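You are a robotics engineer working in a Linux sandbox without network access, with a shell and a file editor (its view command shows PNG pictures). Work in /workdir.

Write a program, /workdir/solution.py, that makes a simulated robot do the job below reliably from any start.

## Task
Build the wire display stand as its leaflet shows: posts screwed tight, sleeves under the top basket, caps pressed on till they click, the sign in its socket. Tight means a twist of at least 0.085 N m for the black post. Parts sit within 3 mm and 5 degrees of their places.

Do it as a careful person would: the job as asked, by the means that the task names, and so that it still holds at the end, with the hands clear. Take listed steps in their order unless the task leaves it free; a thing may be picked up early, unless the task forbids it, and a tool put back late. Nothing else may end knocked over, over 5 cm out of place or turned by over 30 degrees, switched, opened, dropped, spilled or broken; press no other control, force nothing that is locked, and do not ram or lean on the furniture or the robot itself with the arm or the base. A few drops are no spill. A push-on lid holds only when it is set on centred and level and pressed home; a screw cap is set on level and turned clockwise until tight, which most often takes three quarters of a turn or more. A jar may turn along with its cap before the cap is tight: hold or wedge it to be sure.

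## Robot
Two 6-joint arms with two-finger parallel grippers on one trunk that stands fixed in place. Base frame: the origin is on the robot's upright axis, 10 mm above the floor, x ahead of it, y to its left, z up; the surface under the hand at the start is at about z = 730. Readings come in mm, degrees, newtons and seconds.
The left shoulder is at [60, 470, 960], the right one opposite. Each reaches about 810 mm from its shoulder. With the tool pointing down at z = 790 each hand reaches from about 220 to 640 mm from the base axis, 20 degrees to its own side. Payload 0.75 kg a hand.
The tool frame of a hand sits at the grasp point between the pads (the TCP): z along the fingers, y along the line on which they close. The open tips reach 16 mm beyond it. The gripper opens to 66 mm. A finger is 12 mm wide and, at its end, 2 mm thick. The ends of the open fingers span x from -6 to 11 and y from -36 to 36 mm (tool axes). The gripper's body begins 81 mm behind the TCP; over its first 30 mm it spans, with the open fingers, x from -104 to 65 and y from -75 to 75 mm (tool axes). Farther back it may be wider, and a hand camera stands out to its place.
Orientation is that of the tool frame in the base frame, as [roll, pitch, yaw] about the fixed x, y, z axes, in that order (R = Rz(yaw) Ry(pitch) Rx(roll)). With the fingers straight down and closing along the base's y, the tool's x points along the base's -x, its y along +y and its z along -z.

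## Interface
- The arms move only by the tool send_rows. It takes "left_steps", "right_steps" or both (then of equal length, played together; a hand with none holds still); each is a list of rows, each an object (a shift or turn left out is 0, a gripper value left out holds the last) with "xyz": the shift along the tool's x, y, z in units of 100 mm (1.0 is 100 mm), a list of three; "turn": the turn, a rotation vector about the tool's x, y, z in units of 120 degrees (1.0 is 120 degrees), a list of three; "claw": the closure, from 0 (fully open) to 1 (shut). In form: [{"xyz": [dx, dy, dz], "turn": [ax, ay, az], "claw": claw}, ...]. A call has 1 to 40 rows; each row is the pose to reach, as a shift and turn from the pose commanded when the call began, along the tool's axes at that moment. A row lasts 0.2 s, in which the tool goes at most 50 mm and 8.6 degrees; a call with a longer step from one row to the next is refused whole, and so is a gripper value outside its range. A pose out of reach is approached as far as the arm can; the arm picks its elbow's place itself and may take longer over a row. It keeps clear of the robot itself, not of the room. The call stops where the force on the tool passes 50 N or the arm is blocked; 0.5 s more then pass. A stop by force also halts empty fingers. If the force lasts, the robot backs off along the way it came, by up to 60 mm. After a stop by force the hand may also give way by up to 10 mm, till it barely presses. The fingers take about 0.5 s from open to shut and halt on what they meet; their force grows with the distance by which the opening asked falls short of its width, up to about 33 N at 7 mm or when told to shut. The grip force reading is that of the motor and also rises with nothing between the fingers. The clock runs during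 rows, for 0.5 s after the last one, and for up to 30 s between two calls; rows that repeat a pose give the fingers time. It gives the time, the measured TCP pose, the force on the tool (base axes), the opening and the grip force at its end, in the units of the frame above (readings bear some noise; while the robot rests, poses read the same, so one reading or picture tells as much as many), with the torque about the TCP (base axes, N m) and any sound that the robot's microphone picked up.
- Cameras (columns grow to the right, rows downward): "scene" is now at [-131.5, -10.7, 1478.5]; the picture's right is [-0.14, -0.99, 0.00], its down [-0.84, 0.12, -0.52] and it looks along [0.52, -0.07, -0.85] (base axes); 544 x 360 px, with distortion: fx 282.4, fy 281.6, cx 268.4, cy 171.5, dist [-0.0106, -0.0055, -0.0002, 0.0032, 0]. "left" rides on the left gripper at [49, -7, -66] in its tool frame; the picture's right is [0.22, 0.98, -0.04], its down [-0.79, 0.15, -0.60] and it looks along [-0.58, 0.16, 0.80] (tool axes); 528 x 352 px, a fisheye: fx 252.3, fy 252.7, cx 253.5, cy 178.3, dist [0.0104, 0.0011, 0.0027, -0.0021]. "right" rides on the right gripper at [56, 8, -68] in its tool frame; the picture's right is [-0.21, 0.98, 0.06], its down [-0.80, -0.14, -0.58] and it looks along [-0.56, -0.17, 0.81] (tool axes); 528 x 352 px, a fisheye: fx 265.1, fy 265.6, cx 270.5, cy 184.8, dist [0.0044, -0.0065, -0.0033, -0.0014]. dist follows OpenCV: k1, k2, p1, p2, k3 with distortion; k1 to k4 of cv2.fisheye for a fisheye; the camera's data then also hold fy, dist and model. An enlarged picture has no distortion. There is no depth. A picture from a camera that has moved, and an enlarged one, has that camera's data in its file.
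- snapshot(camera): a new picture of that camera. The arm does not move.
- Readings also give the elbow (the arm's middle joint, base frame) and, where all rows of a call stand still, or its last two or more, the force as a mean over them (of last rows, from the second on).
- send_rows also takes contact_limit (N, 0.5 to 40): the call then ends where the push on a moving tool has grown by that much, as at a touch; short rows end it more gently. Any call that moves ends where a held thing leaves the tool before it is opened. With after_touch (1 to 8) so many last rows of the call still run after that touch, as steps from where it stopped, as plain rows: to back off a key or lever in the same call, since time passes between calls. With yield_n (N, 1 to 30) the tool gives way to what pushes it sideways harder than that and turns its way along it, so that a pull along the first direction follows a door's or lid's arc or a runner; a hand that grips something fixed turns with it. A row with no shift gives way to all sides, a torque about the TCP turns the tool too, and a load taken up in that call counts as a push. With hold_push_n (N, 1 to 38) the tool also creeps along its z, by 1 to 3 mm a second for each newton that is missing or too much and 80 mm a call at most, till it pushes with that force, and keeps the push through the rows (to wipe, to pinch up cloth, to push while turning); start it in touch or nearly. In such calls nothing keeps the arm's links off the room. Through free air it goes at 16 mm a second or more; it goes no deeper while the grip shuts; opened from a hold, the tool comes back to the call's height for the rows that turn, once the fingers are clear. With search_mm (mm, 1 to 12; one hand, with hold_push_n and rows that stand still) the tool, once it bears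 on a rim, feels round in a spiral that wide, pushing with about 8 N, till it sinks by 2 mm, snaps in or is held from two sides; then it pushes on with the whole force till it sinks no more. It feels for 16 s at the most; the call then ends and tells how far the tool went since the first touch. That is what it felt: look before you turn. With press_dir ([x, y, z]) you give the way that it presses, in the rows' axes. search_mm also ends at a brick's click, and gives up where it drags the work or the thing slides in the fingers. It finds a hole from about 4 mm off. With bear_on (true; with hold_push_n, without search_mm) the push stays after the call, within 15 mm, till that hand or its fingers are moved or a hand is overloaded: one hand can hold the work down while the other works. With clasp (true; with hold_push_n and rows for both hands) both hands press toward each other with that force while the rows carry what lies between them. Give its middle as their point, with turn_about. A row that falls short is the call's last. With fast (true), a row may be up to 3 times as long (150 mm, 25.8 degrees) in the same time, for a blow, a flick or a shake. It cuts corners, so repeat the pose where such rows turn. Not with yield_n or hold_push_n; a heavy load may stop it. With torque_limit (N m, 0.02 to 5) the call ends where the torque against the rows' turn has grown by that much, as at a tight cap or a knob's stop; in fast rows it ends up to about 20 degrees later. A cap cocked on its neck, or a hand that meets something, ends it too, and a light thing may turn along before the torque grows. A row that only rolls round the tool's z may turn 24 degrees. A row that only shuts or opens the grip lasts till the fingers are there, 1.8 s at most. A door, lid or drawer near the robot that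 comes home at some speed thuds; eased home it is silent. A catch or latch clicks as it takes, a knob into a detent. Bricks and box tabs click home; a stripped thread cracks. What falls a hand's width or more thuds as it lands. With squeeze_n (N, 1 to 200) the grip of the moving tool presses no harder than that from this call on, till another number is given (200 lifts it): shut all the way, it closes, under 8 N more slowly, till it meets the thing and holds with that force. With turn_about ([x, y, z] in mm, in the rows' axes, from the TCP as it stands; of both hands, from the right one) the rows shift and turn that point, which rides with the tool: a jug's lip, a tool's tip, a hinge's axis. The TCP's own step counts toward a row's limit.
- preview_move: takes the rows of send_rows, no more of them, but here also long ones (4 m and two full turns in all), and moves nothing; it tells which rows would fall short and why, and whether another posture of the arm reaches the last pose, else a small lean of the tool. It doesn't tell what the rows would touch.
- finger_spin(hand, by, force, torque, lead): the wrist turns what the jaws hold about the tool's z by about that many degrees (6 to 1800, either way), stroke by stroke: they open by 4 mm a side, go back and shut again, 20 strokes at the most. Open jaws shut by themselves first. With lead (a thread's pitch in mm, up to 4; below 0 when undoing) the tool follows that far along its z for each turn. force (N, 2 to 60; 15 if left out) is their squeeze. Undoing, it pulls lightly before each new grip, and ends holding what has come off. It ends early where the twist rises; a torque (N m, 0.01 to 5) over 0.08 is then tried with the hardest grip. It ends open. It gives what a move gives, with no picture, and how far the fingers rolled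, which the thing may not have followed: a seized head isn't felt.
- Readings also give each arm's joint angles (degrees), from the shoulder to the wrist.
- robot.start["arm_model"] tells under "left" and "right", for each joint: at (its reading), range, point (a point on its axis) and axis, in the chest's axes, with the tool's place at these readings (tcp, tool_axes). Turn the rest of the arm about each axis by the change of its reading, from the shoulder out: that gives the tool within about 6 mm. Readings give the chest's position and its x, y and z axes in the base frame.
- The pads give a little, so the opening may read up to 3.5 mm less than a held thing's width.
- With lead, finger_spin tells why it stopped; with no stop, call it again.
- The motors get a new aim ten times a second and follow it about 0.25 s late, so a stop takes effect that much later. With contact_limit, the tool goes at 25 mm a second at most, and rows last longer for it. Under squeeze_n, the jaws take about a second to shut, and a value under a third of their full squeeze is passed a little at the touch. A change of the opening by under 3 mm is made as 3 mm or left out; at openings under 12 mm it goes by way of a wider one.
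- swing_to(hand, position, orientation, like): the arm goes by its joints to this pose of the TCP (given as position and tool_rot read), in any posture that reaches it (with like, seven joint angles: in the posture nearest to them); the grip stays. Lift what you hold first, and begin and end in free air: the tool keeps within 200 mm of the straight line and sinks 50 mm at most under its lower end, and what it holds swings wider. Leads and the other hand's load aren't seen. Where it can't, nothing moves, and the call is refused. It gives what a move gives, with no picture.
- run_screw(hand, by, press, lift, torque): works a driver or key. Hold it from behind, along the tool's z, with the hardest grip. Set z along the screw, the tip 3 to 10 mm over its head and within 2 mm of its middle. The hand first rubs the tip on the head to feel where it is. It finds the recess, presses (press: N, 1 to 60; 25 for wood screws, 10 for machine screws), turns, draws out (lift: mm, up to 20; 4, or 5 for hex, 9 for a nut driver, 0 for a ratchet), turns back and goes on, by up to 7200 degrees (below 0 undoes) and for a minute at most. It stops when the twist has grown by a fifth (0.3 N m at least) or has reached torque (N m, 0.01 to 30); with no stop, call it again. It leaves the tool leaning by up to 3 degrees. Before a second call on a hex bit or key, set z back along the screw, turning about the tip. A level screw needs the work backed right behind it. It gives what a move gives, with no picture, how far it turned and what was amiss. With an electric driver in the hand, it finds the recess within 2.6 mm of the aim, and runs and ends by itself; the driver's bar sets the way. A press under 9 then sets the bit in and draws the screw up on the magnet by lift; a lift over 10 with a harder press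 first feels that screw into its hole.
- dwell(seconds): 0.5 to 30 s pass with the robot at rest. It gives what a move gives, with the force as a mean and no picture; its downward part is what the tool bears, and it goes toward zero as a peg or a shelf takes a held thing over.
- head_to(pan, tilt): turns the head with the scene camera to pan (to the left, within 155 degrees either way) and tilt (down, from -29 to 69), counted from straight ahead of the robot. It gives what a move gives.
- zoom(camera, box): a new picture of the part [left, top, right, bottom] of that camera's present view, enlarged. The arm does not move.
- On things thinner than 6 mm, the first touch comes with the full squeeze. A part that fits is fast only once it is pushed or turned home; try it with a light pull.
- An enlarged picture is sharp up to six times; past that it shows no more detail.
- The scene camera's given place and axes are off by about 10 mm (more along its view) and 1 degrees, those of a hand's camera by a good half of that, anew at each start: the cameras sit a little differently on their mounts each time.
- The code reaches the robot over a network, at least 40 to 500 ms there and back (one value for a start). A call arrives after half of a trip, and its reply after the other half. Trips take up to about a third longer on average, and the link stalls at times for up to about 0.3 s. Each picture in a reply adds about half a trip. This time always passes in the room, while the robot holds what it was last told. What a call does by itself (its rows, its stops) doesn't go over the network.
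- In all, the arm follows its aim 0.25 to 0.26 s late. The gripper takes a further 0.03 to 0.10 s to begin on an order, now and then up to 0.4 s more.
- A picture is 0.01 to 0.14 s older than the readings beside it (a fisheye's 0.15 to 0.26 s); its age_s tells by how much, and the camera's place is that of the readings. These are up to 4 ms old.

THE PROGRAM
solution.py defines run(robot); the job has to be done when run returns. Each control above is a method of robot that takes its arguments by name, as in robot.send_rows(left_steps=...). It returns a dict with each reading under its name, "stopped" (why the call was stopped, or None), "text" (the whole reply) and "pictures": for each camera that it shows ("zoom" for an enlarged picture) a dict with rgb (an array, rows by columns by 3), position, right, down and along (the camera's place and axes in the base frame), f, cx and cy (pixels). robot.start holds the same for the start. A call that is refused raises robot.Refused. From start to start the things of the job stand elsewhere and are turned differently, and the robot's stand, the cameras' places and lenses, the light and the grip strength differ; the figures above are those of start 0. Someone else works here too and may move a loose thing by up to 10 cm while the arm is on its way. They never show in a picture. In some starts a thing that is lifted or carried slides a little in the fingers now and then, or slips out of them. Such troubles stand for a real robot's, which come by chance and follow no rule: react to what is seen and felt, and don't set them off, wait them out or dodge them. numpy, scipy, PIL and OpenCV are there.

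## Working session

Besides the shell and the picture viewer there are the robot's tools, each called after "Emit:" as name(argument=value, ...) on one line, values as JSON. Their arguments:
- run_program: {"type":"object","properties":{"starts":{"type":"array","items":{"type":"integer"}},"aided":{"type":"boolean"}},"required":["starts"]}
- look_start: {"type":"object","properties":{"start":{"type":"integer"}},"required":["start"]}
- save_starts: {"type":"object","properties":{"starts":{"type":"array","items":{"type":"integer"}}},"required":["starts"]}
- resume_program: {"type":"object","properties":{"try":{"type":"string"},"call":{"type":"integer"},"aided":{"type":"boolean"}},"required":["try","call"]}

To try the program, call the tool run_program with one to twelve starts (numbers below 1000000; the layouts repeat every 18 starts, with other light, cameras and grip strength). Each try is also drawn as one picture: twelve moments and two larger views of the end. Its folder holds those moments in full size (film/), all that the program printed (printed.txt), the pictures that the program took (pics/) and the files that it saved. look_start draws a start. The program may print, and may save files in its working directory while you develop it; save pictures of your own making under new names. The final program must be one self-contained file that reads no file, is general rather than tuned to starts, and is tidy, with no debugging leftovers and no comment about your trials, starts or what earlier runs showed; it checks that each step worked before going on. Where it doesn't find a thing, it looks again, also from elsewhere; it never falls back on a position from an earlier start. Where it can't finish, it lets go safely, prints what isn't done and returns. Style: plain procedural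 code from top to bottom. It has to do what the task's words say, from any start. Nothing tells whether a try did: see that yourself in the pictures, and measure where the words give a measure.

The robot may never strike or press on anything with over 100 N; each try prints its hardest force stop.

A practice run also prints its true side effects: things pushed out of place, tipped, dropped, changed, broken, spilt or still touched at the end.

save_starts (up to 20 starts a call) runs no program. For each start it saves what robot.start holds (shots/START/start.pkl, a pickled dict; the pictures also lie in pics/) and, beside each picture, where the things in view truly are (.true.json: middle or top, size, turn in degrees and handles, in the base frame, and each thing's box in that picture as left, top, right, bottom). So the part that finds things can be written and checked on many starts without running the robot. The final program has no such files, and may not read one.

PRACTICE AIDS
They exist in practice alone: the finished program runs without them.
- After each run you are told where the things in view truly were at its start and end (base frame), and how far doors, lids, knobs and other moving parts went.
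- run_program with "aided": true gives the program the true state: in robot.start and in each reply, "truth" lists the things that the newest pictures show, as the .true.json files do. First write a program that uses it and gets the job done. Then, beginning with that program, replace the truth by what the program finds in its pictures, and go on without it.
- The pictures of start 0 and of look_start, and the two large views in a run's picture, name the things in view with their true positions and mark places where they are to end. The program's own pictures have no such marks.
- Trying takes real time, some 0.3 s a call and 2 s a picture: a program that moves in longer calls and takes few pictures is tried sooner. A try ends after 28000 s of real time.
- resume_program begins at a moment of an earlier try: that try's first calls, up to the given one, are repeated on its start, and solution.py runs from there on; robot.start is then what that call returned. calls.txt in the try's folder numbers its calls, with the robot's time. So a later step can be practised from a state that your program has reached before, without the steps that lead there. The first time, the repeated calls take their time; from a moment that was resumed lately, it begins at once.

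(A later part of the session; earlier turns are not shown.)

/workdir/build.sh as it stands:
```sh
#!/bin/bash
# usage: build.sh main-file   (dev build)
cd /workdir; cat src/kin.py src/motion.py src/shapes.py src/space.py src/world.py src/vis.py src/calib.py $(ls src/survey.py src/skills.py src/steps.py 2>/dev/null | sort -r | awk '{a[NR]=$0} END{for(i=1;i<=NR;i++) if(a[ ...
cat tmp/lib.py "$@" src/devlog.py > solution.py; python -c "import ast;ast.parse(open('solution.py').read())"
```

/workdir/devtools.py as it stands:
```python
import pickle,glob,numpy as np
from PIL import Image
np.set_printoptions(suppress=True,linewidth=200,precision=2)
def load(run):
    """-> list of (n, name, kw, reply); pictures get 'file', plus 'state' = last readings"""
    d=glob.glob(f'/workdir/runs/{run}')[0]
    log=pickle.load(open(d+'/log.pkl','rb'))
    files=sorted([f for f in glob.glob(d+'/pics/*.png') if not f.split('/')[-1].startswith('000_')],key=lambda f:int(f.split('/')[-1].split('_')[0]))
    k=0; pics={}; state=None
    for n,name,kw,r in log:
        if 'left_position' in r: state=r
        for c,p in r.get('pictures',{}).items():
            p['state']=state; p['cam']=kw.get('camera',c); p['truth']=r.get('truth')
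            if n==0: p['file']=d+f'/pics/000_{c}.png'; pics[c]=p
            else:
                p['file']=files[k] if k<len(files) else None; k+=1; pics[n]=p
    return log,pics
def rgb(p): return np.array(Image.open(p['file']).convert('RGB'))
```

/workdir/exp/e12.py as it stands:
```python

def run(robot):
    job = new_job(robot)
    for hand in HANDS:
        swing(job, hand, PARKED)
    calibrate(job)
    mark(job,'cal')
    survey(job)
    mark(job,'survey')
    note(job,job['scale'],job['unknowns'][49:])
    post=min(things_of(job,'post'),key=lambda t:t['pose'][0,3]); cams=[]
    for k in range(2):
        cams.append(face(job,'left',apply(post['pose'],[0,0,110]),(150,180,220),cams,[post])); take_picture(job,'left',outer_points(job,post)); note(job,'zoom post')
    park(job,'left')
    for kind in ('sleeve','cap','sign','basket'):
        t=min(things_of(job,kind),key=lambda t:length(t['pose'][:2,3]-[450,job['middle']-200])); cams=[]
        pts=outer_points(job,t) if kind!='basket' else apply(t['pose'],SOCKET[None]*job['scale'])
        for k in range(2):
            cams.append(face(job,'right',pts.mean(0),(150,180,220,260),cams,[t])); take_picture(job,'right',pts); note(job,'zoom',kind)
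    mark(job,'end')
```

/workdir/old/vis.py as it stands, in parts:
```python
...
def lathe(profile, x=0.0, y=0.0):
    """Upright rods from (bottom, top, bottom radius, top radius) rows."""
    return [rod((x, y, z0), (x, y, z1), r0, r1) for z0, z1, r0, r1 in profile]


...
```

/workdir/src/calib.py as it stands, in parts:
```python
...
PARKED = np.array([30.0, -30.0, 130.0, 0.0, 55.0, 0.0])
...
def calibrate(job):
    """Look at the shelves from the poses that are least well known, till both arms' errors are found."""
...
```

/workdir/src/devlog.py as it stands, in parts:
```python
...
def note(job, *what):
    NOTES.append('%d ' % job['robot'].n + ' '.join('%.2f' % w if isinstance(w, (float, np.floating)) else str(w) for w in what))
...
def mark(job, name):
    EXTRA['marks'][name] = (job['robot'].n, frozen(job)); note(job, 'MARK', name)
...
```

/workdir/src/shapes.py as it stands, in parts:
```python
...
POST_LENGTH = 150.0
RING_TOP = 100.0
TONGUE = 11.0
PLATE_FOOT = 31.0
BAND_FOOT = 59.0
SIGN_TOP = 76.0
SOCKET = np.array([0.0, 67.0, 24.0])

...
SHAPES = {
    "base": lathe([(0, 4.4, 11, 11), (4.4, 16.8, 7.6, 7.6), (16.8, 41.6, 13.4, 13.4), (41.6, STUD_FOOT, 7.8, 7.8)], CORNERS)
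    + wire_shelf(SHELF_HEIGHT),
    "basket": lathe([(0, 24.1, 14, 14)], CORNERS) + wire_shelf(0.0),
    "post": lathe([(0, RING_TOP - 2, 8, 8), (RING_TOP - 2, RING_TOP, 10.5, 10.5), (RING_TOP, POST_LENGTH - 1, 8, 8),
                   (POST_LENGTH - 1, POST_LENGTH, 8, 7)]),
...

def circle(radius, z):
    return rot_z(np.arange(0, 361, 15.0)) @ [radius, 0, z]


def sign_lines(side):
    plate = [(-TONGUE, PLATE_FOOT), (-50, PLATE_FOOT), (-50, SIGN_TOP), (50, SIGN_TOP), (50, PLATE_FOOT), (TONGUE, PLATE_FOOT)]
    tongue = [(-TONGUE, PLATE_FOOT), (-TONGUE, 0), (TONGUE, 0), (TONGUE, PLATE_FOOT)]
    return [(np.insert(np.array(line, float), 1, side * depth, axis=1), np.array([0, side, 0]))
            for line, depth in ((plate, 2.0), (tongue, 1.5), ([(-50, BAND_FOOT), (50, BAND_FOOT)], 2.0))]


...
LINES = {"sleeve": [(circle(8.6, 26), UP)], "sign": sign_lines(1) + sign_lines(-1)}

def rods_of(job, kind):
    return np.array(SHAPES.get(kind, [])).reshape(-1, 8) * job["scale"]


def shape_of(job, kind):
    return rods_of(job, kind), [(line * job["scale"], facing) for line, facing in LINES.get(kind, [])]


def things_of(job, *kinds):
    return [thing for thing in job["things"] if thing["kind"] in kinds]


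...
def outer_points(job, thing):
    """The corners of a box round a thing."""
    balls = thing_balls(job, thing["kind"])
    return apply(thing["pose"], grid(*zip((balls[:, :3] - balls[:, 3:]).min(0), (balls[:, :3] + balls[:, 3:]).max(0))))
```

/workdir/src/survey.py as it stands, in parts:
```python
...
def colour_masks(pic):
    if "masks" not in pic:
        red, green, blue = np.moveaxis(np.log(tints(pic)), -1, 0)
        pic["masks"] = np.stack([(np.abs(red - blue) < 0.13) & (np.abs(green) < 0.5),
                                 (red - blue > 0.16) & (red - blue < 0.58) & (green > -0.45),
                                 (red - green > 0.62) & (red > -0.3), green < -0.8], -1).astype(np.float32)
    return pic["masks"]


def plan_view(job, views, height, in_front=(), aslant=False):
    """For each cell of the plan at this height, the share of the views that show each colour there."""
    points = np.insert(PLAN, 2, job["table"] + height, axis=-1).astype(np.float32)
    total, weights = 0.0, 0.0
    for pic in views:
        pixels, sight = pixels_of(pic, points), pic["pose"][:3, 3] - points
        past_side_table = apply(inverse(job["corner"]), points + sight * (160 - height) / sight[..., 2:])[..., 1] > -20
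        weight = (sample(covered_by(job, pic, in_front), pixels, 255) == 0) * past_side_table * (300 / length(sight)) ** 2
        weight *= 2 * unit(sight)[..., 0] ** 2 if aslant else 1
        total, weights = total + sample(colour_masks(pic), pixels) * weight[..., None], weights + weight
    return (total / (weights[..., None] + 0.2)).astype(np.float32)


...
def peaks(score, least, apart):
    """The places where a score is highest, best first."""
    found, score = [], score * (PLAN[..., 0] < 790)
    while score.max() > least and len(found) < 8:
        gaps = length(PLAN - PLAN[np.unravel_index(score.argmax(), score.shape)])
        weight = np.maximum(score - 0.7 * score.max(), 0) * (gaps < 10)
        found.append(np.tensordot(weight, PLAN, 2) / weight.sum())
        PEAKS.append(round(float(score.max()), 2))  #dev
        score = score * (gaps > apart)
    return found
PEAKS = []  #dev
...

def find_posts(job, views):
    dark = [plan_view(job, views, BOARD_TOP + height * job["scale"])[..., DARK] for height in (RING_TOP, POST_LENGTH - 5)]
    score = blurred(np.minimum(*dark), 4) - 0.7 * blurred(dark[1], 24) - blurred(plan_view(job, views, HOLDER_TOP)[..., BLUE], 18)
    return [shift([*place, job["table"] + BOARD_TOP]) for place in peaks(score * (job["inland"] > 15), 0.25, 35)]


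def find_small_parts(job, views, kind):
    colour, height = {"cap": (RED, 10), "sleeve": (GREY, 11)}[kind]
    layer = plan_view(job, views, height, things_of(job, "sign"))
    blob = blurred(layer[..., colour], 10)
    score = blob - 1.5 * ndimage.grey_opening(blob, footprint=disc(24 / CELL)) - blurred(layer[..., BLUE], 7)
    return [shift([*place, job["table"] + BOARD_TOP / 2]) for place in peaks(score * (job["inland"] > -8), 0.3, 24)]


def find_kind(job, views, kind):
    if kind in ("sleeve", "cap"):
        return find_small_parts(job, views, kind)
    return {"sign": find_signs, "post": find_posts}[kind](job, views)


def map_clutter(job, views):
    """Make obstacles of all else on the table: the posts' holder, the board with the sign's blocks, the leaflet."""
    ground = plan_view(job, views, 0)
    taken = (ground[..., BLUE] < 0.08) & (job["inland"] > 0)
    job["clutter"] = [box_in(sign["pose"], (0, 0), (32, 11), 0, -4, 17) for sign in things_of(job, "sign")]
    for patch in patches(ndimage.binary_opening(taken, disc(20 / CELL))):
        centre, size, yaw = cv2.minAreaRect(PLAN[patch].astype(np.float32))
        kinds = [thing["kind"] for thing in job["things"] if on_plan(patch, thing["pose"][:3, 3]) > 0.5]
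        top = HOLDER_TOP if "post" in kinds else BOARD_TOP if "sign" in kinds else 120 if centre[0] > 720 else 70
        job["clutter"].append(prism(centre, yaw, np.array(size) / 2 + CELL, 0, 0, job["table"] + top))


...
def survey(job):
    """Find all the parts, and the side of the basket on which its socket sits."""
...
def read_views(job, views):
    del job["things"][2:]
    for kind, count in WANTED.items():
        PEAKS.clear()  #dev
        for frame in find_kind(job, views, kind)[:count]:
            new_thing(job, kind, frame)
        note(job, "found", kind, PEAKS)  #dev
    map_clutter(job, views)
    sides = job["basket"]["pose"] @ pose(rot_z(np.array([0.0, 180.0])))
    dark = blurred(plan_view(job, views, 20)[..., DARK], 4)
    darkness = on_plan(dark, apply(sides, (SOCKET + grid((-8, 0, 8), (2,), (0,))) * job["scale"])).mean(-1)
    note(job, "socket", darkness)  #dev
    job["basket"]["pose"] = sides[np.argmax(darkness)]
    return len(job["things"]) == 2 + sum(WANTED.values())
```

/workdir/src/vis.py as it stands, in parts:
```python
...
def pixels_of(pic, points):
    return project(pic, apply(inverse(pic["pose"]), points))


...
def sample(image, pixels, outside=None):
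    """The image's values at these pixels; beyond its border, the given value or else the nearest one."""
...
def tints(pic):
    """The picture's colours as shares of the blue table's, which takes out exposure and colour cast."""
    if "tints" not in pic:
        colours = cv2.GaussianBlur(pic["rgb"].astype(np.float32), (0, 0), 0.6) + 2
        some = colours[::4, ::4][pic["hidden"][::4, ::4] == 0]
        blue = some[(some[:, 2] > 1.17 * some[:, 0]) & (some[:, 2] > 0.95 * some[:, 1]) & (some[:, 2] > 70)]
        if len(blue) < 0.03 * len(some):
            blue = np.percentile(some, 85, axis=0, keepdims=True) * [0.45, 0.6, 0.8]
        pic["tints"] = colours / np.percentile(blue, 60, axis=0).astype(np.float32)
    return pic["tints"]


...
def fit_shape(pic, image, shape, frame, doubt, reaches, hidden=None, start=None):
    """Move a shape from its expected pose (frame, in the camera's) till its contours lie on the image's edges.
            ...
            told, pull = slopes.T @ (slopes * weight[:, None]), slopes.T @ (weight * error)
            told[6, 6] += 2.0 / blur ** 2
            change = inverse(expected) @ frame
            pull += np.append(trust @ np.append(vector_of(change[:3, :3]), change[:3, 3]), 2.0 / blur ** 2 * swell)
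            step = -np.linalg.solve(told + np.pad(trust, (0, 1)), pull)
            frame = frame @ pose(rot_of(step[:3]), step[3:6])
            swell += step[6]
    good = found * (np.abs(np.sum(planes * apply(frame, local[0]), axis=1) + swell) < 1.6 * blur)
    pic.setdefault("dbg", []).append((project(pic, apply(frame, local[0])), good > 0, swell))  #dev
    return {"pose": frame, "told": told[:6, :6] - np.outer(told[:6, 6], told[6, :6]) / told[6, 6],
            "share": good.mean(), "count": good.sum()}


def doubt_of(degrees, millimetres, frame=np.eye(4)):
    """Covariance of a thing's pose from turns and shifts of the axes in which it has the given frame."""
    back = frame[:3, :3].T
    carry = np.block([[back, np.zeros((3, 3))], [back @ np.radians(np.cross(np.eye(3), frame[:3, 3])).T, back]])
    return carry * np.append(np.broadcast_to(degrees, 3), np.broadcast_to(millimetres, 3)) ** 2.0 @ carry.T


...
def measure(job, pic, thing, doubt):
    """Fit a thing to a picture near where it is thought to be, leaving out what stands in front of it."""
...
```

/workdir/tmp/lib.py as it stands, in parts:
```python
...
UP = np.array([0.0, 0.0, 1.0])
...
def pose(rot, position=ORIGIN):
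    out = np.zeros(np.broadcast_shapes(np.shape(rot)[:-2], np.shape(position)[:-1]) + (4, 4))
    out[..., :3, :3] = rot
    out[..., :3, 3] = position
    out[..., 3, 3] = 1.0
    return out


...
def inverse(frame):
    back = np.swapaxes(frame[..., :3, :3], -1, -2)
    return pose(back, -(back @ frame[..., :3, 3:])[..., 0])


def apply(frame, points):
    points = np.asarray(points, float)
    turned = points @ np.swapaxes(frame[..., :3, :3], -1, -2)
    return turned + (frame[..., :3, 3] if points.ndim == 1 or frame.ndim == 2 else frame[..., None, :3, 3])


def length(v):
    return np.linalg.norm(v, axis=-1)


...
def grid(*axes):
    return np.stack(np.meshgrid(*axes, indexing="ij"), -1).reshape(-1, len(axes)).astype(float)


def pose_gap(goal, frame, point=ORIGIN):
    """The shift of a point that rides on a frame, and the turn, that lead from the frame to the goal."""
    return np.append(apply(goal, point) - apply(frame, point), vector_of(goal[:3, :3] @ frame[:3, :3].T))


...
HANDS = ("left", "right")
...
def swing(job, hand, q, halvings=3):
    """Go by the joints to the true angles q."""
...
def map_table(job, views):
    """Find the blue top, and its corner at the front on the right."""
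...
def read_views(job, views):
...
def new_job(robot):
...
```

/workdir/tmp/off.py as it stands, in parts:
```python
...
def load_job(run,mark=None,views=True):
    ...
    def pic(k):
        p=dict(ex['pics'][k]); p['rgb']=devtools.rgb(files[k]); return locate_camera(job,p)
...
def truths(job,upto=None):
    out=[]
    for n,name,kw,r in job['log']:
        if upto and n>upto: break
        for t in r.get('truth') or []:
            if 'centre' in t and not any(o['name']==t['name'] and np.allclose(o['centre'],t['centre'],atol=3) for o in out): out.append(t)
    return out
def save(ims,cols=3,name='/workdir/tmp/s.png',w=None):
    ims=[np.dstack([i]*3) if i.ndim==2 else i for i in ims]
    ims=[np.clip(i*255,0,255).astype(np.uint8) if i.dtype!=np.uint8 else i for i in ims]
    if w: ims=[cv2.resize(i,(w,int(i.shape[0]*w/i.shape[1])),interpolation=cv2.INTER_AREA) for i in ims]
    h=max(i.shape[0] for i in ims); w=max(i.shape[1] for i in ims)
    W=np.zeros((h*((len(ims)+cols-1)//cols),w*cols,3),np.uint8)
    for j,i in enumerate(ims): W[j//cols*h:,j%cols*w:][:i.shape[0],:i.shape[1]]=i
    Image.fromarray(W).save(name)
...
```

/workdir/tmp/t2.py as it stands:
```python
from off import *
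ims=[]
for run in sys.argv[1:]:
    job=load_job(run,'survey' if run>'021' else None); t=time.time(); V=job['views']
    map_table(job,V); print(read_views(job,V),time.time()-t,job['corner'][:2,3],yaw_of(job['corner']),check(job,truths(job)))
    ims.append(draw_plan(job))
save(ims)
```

View /workdir/tmp/s.png

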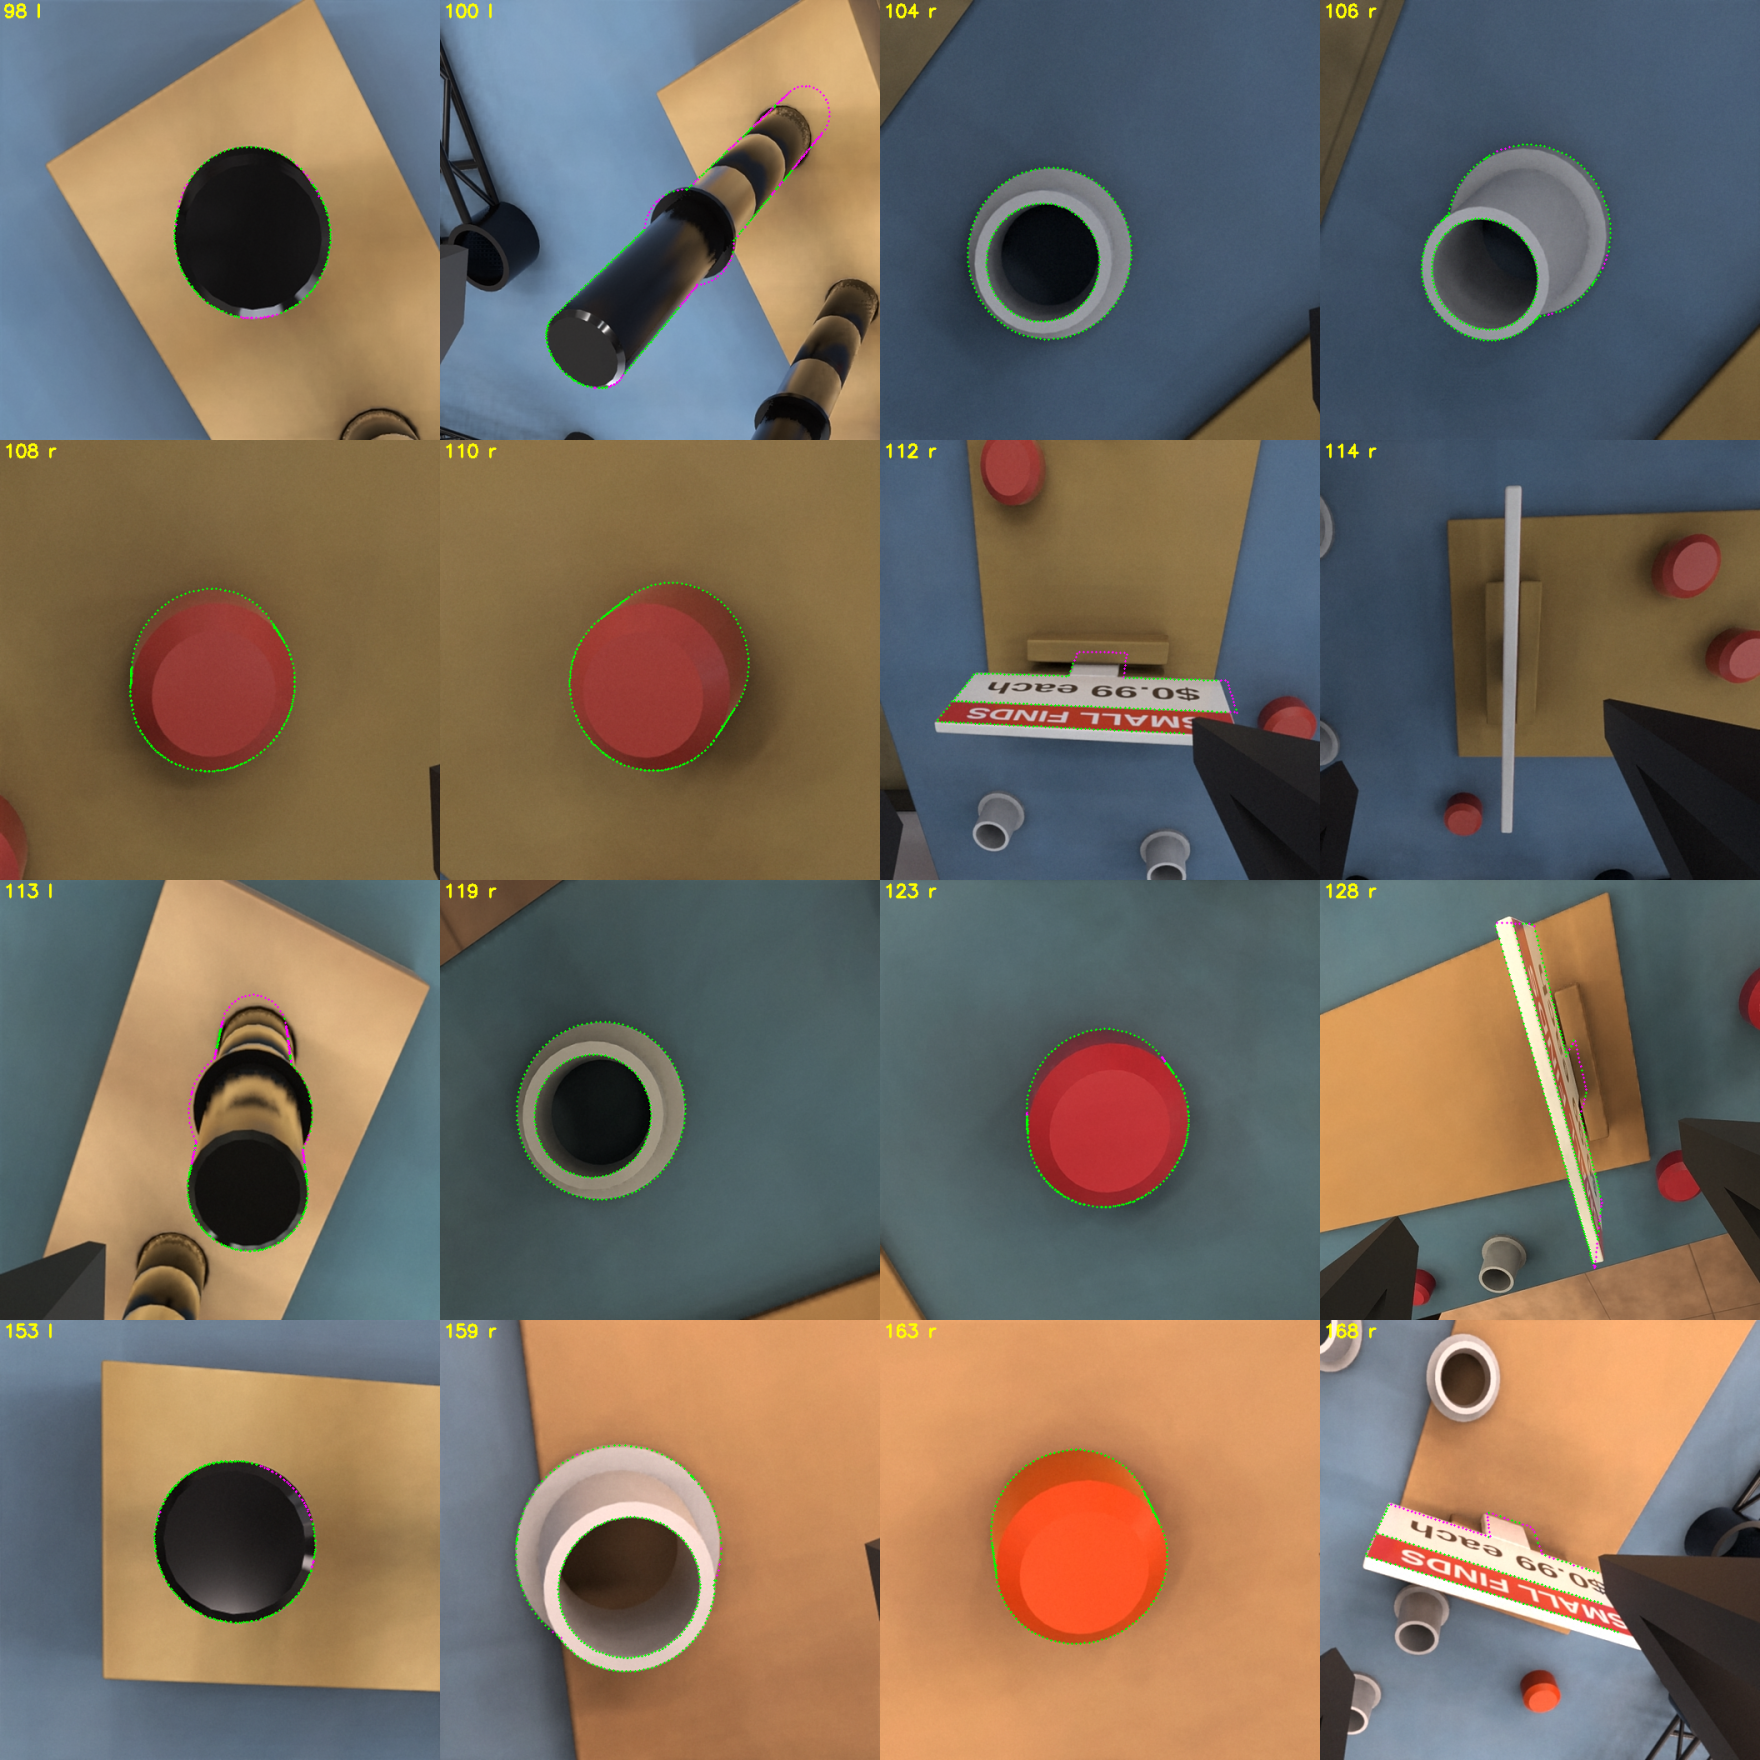

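```bash
cd /workdir && python - <<'E'
s=open('src/vis.py').read()
s=s.replace('''good > 0, swell))  #dev
''','''good > 0, swell))  #dev
    pic["close"] = np.mean(found * np.exp(-((np.sum(planes * apply(frame, local[0]), axis=1) + swell) / 0.9) ** 2))  #dev
''')
s=s.replace('(some[:, 2] > 1.17 * some[:, 0]) & (some[:, 2] > 0.95 * some[:, 1]) & (some[:, 2] > 70)','(some[:, 2] > 1.14 * some[:, 0]) & (some[:, 2] > 0.9 * some[:, 1]) & (some[:, 2] > 62)')
open('src/vis.py','w').write(s)
E
./build.sh exp/e12.py; cat > tmp/t6.py <<'E'
from off import *
def sign_l(T,PF,BF,th,tt):
    out=[]
    for side in (1,-1):
        plate=[(-T,PF),(-50,PF),(-50,76),(50,76),(50,PF),(T,PF)]
        out+=[(np.insert(np.array(l,float),1,side*d,axis=1),np.array([0,side,0])) for l,d in ((plate,th),([(-T,PF),(-T,20)],tt),([(T,PF),(T,20)],tt),([(-50,BF),(50,BF)],th))]
    return out+[(np.array([(-50,-th,76),(50,-th,76),(50,th,76),(-50,th,76),(-50,-th,76)]),UP)]
M={'post':([7.9,100,2,1,1],[.15,2,.4,.3,.3],lambda r,rt,th,ch,cw:(lathe([(40,rt-th,r,r),(rt-th,rt,10.18,10.18),(rt,150-ch,r,r),(150-ch,150,r,r-cw)]),[])),
 'sleeve':([3,11.3,10.3,8.6],[.5,.3,.15,.15],lambda f,r0,r1,b:(lathe([(0,f,14.35,14.35),(f,26,r0,r1)]),[(circle(b,26),UP)])),
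 'cap':([13,8.2],[.4,.2],lambda h,r:(lathe([(0,h,11.16,11.16),(h,16,11.16,r)]),[(circle(r,16),UP)])),
 'sign':([11,31,59,2,],[.5,1,.7,.15],lambda T,PF,BF,th:([],sign_l(T,PF,BF,th,1.5)))}
P={k:[] for k in M}
for s in range(2,10):
    run='021_start%d'%s
    job=load_job(run,'survey'); map_table(job,job['views']); job['verbose']=0; read_views(job,job['views'])
    b=[t['size'] for t in truths(job) if t['name']=='stand base'][0]; k=(b[0]+b[1]*0.6)/(248+148*0.6)
    if 'post' in sys.argv: print('%.3f/%.3f'%(job['scale'],k),end=' ')
    for l in open(f'runs/{run}/notes.txt'):
        w=l.split()
        if len(w)>2 and w[1]=='zoom' and w[2]!='basket':
            p=job['pic'](int(w[0])); t=min(things_of(job,w[2]),key=lambda t:length(pixels_of(p,outer_points(job,t).mean(0))-264))
            lib.SHAPES[w[2]],lib.LINES[w[2]]=M[w[2]][2](*M[w[2]][0])
            f=measure(job,p,t,doubt_of((1,1,4),(6,6,2)))
            if f['share']>0.55: P[w[2]].append([job,p,pose(t['pose'][:3,:3],f['pose'][:3,3]),inverse(p['pose'])@f['pose']])
for kind in sys.argv[1:]:
    x,st,mk=M[kind]; x=np.array(x,float); st=np.array(st)
    def ev(x,keep=False):
        lib.SHAPES[kind],lib.LINES[kind]=mk(*x); o=[]
        for e in P[kind]:
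            job,p,fr,start=e
            f=fit_shape(p,tints(p) if kind!='post' else tints(p).max(-1),shape_of(job,kind),inverse(p['pose'])@fr,doubt_of((.7,.7,5) if kind!='sign' else 3,8),(5,3,1.5,1.5),None,start)
            o.append((p['close'],p['dbg'][-1][2],(p['pose']@f['pose'])[2,3]-job['table'])); p['dbg']=[]
            if keep: e[3]=f['pose']
        return np.array(o)
    for r in range(5):
        for i in range(len(x)):
            ds=np.array([-2,-1,0,1,2])*st[i]; v=[ev(x+d*np.eye(len(x))[i])[:,0].mean() for d in ds]; x[i]+=ds[np.argmax(v)]; o=ev(x,True)
        st=st*0.6
    print(kind,len(o),x,'close',o[:,0],'swell',o[:,1].mean(),'z',o[:,2].round(1))
E
python tmp/t6.py post cap & python tmp/t6.py sleeve sign; wait
```

```text
0.989/0.988 0.949/0.947 0.955/0.955 0.954/0.960 0.946/0.947 0.939/0.942 0.953/0.955 0.947/0.947 post 14 [ 7.93 98.    1.37  0.89  1.03] close [0.88 0.58 0.78 0.68 0.79 0.7  0.67 0.59 0.86 0.82 0.81 0.69 0.71 0.92] swell 0.0065406330557607134 z [3.  3.9 4.3 3.6 1.1 2.4 3.6 3.4 4.6 3.9 3.6 3.7 4.4 3.3]
cap 14 [13.06  8.32] close [0.86 0.88 0.84 0.9  0.89 0.93 0.95 0.9  0.81 0.91 0.54 0.79 0.91 0.88] swell -0.09206737182593634 z [-5.1 -1.9 -1.5 -4.9 -5.8 -5.3 -4.3 -4.4 -0.8 -2.  -1.9  0.3 -3.7 -3.9]bash:  3857 Killed                     python tmp/t6.py sleeve sign
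```

```bash
cd /workdir && cat /sys/fs/cgroup/memory.max; free -m | head -2; sed -i 's/11\.16/10.8/g; s/14\.35/13.9/g; s/    for l in open(f/    job["views"]=None\n    for l in open(f/' tmp/t6.py; python tmp/t6.py cap sleeve sign
```

```text
               total        used        free      shared  buff/cache   available
Mem:            3987         342        3654          13         206        3644
cap 16 [12.89  8.03] close [0.89 0.87 0.89 0.86 0.92 0.92 0.9  0.94 0.95 0.92 0.84 0.92 0.54 0.82 0.93 0.91] swell 0.024220358174831595 z [-3.3 -0.5  3.   3.  -5.3 -0.  -0.9 -0.6  0.6 -0.6  3.6  2.6  3.9  4.7  0.9  0.3]
sleeve 16 [ 3.17 10.99 10.14  8.42] close [0.88 0.93 0.97 0.93 0.85 0.85 0.96 0.91 0.82 0.86 0.88 0.92 0.85 0.95 0.89 0.94] swell 0.01792792225927141 z [ 0.6  1.7  0.  -0.8 -1.8  1.7 -0.9 -0.9 -2.3  0.2  3.8  4.   0.5  1.2  5.1  5.1]
sign 12 [11.74 28.38 58.85  1.85] close [0.88 0.89 0.89 0.97 0.97 0.88 0.97 0.94 0.97 0.7  0.88 0.95] swell 0.08633787849712611 z [8.4 8.1 7.4 2.4 4.7 5.8 4.2 2.7 6.  8.7 8.5 4.1]cat: /sys/fs/cgroup/memory.max: No such file or directory
```

```bash
cd /workdir && python - <<'E'
s=open('src/shapes.py').read()
a=s.index('    "post": lathe('); b=s.index('def circle')
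s=s[:a]+'''    "post": lathe([(0, RING_TOP - 1.4, 7.94, 7.94), (RING_TOP - 1.4, RING_TOP, 10.18, 10.18),
                   (RING_TOP, POST_LENGTH - 0.9, 7.94, 7.94), (POST_LENGTH - 0.9, POST_LENGTH, 7.94, 6.94)]),
    "sleeve": lathe([(0, 3.1, 13.9, 13.9), (3.1, 26, 11, 10.14)]),
    "cap": lathe([(0, 12.9, 10.8, 10.8), (12.9, 16, 10.8, 8)]),
}


'''+s[b:]
a=s.index('    tongue = [('); b=s.index('def rods_of')
s=s[:a]+'''    return [(np.insert(np.array(line, float), 1, side * 1.9, axis=1), np.array([0, side, 0]))
            for line in (plate, [(-50, BAND_FOOT), (50, BAND_FOOT)])]


# Edges on flat faces: a line of points, and the way that the face looks.
LINES = {"sleeve": [(circle(8.42, 26), UP)], "cap": [(circle(8, 16), UP)],
         "sign": sign_lines(1) + sign_lines(-1) + [(grid((-50, 50), (-1.9, 1.9), (SIGN_TOP,))[[0, 1, 3, 2, 0]], UP)]}


'''+s[b:]
s=s.replace('RING_TOP = 100.0','RING_TOP = 98.0').replace('TONGUE = 11.0','TONGUE = 11.8').replace('PLATE_FOOT = 31.0','PLATE_FOOT = 28.2').replace('BAND_FOOT = 59.0','BAND_FOOT = 58.8')
open('src/shapes.py','w').write(s)
E
./build.sh exp/e12.py; cat > tmp/t3.py <<'E'
from off import *
P=[]
for s in (2,3,5,6,7):
    run='021_start%d'%s
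    job=load_job(run,'end',views=False)
    for l in open(f'runs/{run}/notes.txt'):
        w=l.split()
        if len(w)>2 and w[1]=='zoom' and w[2]=='basket':
            p=job['pic'](int(w[0])); f=measure(job,p,job['basket'],doubt_of(0.5,3)); print('%.2f'%f['share'],pose_gap(f['pose'],job['basket']['pose']))
            if f['share']>0.5: P.append((p,f['pose'],job['scale'],np.log(tints(p).max(-1))))
def rect(y,z,a,b): return grid((-a,a),(y-b,y+b),(z,))[[0,1,3,2,0]]
def sc(y,z,a,b):
    o=0
    for p,fr,k,im in P:
        v=[sample(im,pixels_of(p,apply(fr,np.linspace(r[:-1],r[1:],12)[1:-1].reshape(-1,3)*k))) for r in (rect(y,z,a+.25,b+.25),rect(y,z,a-.25,b-.25))]
        o+=np.tanh((v[0]-v[1])*2).mean()
    return o/len(P)
G=grid(np.arange(63,71,.5),np.arange(21,29,1),(12.5,),np.arange(1.5,4,.4)); x=G[np.argmax([sc(*g) for g in G])]
from scipy.optimize import minimize
x[2]=max(np.arange(11,15,.2),key=lambda a:sc(x[0],x[1],a,x[3]))
r=minimize(lambda x:-sc(*x),x,method='Nelder-Mead',options={'initial_simplex':np.vstack([x,x+0.2*np.eye(4)])}); print(r.x,r.fun); ims=[]
for p,fr,k,im in P[:8]:
    c=pixels_of(p,apply(fr,rect(*r.x)*k)); m=np.clip(c[:4].mean(0).astype(int),170,528-170); o=(255*(p['rgb']/255)**0.6).astype(np.uint8)
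    for q in c: cv2.circle(o,(int(q[0]),int(q[1])),2,(255,0,0),-1)
    ims.append(o[m[1]-170:m[1]+170,m[0]-170:m[0]+170])
save(ims,4)
E
python tmp/t3.py
```

```text
0.42 [-2.73  0.65 -1.95  0.19 -0.23  0.1 ]
0.75 [-0.75 -0.22 -0.7   0.01 -0.57 -0.51]
0.89 [ 0.46  0.49  0.68  0.1  -0.15  0.  ]
0.59 [ 0.12  0.79  0.16  0.17 -0.19 -0.13]
0.66 [ 0.92  0.15 -0.89  0.12 -0.14 -0.07]
0.58 [-0.83  1.34  0.33  0.08  0.01 -0.02]
0.65 [ 0.33 -0.66 -1.12  0.07 -0.76 -0.17]
0.83 [ 3.77  0.7  -0.06 -0.04 -0.09  0.24]
0.63 [ 3.31  0.53  0.2  -0.17 -0.67  0.34]
0.57 [-0.27  0.65 -1.01  0.12  0.01  0.12]
[67.64 23.63 10.66  2.59] -0.7903994917869568
```

View /workdir/tmp/s.png

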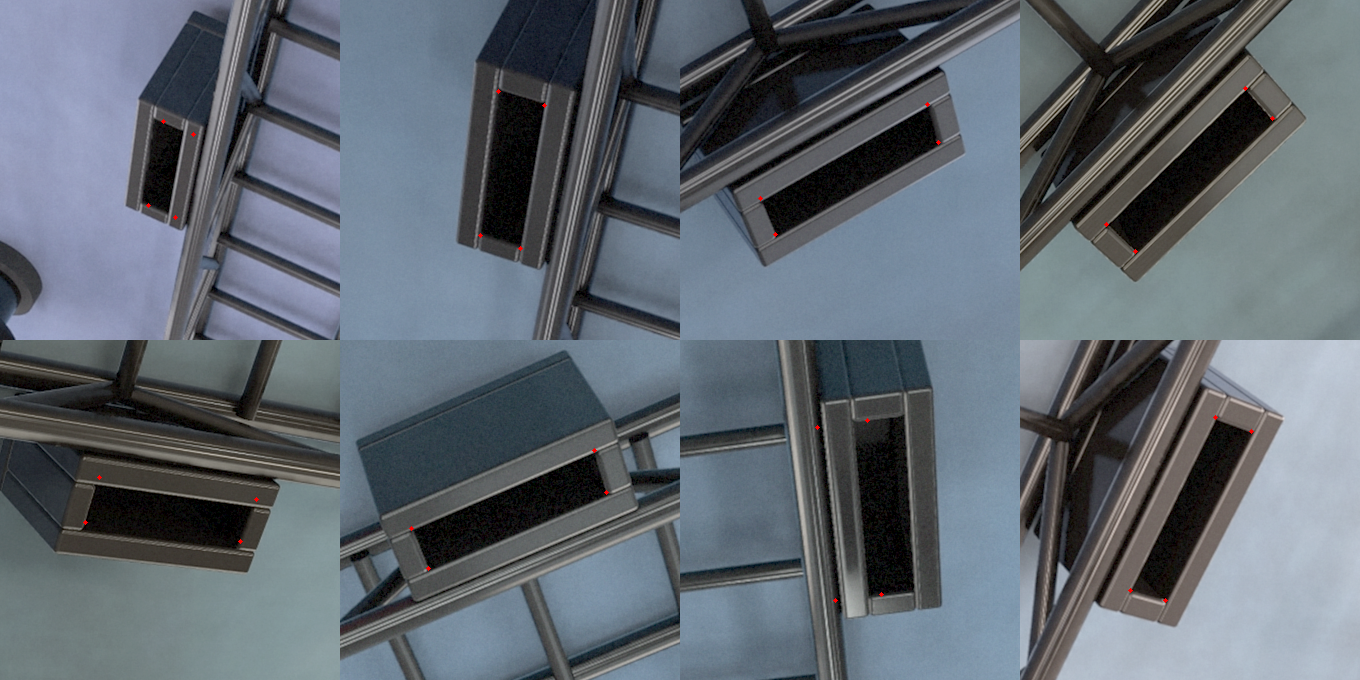

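```bash
cd /workdir
python - <<'E'
s=open('src/shapes.py').read()
s=s.replace('TONGUE = 11.8','TONGUE = 10.0').replace('[0.0, 67.0, 24.0]','[0.0, 67.6, 23.6]')
s=s.replace('''def sign_lines(''','''def oblong(centre, half_x, half_y):
    return centre + grid((-half_x, half_x), (-half_y, half_y), (0,))[[0, 1, 3, 2, 0]]


def sign_lines(''')
s=s.replace('[(grid((-50, 50), (-1.9, 1.9), (SIGN_TOP,))[[0, 1, 3, 2, 0]], UP)]}','''[(oblong(UP * SIGN_TOP, 50, 1.9), UP)],
         "socket": [(oblong(SOCKET, 10.66, 2.6), UP), (oblong(SOCKET, 13.1, 5.1), UP)]}''')
open('src/shapes.py','w').write(s)
s=open('src/survey.py').read()
s=s.replace('(red - green > 0.62) & (red > -0.3)','(red - 1.5 * green + 0.5 * blue > 0.4) & (red > -0.3)')
a=s.index('    PEAKS.append(round(float(score.max()), 2))  #dev\n    return [frames['); b=s.index('def find_posts')
s=s[:a]+'''    found = []
    while score.max() > 0.1 and len(found) < 5:
        PEAKS.append(round(float(score.max()), 2))  #dev
        found.append(frames[np.unravel_index(score.argmax(), score.shape)])
        score[length(cells - found[-1][:2, 3]) < 25] = 0
    return found


'''+s[b:]
a=s.index('def find_kind'); b=s.index('def map_clutter')
s=s[:a]+'''def likeness(job, views, thing):
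    """How well a supposed thing's outline shows in the nearest pictures."""
    middle = outer_points(job, thing).mean(0)
    views = [pic for pic in views if sample(pic["hidden"], pixels_of(pic, middle), 255) == 0]
    views.sort(key=lambda pic: length(pic["pose"][:3, 3] - middle))
    fits = [measure(job, pic, thing, doubt_of(2, (3, 3, 2))) for pic in views[:5]]
    return sum(sorted(fit["share"] for fit in fits if fit["count"] > 8)[-3:]) / 3


def find_kind(job, views, kind):
    """Poses of the things of one kind that the views show, the surest first."""
    if kind in ("sleeve", "cap"):
        frames = find_small_parts(job, views, kind)
    else:
        frames = {"sign": find_signs, "post": find_posts}[kind](job, views)
    scores = np.array([likeness(job, views, {"kind": kind, "pose": frame, "state": "loose"}) for frame in frames])
    note(job, "found", kind, PEAKS, scores)  #dev
    PEAKS.clear()  #dev
    return [frames[i] for i in np.argsort(0.03 * np.arange(len(frames)) - scores) if scores[i] > 0.4]


'''+s[b:]
s=s.replace('''        PEAKS.clear()  #dev
        for frame''','''        for frame''').replace('''        note(job, "found", kind, PEAKS)  #dev
''','')
s=s.replace('''pic["masks"] = np.stack(''','''pic["masks"] = np.uint8(255) * np.stack(''').replace('green < -0.8], -1).astype(np.float32)','green < -0.8], -1)').replace('(total / (weights[..., None] + 0.2))','(total / 255 / (weights[..., None] + 0.2))')
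open('src/survey.py','w').write(s)
E
cat > exp/e12.py <<'E'

def run(robot):
    job = new_job(robot)
    for hand in HANDS:
        swing(job, hand, PARKED)
    calibrate(job)
    mark(job,'cal')
    survey(job)
    mark(job,'survey')
E
./build.sh exp/e12.py;  python tmp/t2.py 021_start{4,7,8}
```

```text
found sign [0.4, 0.33, 0.29, 0.21, 0.17] [0.5  0.81 0.42 0.27 0.11]
found post [0.6, 0.55, 0.55, 0.43] [0.55 0.6  0.69 0.64]
found sleeve [0.83, 0.59, 0.52, 0.48] [0.58 0.7  0.7  0.77]
found cap [0.91, 0.87, 0.84, 0.77] [0.75 0.65 0.75 0.75]
socket [0.85 0.16]
True 6.914981842041016 [ 285. -341.] 0.0 base[4] basket[4] sign[24] post[5 4 5 7] sleeve[ 6  6  6 10] cap[4 5 6 5]
found sign [0.58, 0.46, 0.39, 0.28, 0.2] [0.79 0.6  0.4  0.46 0.18]
found post [0.66, 0.63, 0.62, 0.6] [0.67 0.73 0.76 0.74]
found sleeve [0.64, 0.61, 0.52, 0.52, 0.37] [0.59 0.53 0.67 0.78 0.  ]
found cap [0.76, 0.76, 0.72, 0.67, 0.39] [0.86 0.49 0.69 0.55 0.  ]
socket [0.7  0.12]
True 9.784723997116089 [ 331.03 -290.24] 3.500000000000001 base[5] basket[3] sign[4] post[1 3 6 4] sleeve[6 5 8 7] cap[7 6 5 6]
found sign [0.34, 0.29, 0.27, 0.23, 0.19] [0.88 0.46 0.66 0.17 0.25]
found post [0.6, 0.6, 0.47, 0.41] [0.66 0.57 0.62 0.46]
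found sleeve [0.86, 0.82, 0.72, 0.65, 0.46, 0.33, 0.33] [0.77 0.82 0.86 0.75 0.   0.4  0.1 ]
found cap [0.95, 0.95, 0.94, 0.82] [0.8  0.86 0.78 0.84]
socket [0.62 0.11]
True 8.125990152359009 [ 295.36 -451.16] -5.75 base[2] basket[2] sign[5] post[4 3 5 5] sleeve[3 0 2 3] cap[2 2 2 2]
```

```bash
cd /workdir && python - <<'E'
s=open('src/survey.py').read()
a=s.index('def likeness'); b=s.index('def map_clutter')
s=s[:a]+'''def likeness(job, views, thing):
    """How well a supposed thing's outline shows in the nearest pictures, and where they put it."""
    middle = outer_points(job, thing).mean(0)
    views = sorted(views, key=lambda pic: length(pic["pose"][:3, 3] - middle) + 4.0 * sample(pic["hidden"], pixels_of(pic, middle), 255))
    fits = [measure(job, pic, thing, doubt_of(2, (3, 3, 1.5))) for pic in views[:5]]
    shares = np.array([fit["share"] * (fit["count"] > 8) for fit in fits])
    best = np.argsort(shares)[-3:]
    return shares[best].mean(), pose(thing["pose"][:3, :3], np.median([fits[i]["pose"][:3, 3] for i in best], axis=0))


def find_kind(job, views, kind):
    """Poses of the things of one kind that the views show, the surest first."""
    if kind in ("sleeve", "cap"):
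        frames = find_small_parts(job, views, kind)
    else:
        frames = {"sign": find_signs, "post": find_posts}[kind](job, views)
    checked = [likeness(job, views, {"kind": kind, "pose": frame, "state": "loose"}) for frame in frames]
    note(job, "found", kind, PEAKS, np.array([one[0] for one in checked]))  #dev
    PEAKS.clear()  #dev
    found = []
    for rank in sorted(range(len(frames)), key=lambda rank: 0.03 * rank - checked[rank][0]):
        share, frame = checked[rank]
        if share > 0.4 and all(length(frame[:3, 3] - other[:3, 3]) > 18 for other in found):
            found.append(frame)
    return found


'''+s[b:]
open('src/survey.py','w').write(s)
E
./build.sh exp/e12.py;  python tmp/t2.py 021_start4 | tail -1
```

```text
True 6.642226696014404 [ 285. -341.] 0.0 base[4] basket[4] sign[23] post[4 4 5 5] sleeve[ 6  4  6 10] cap[4 5 9 5]
```

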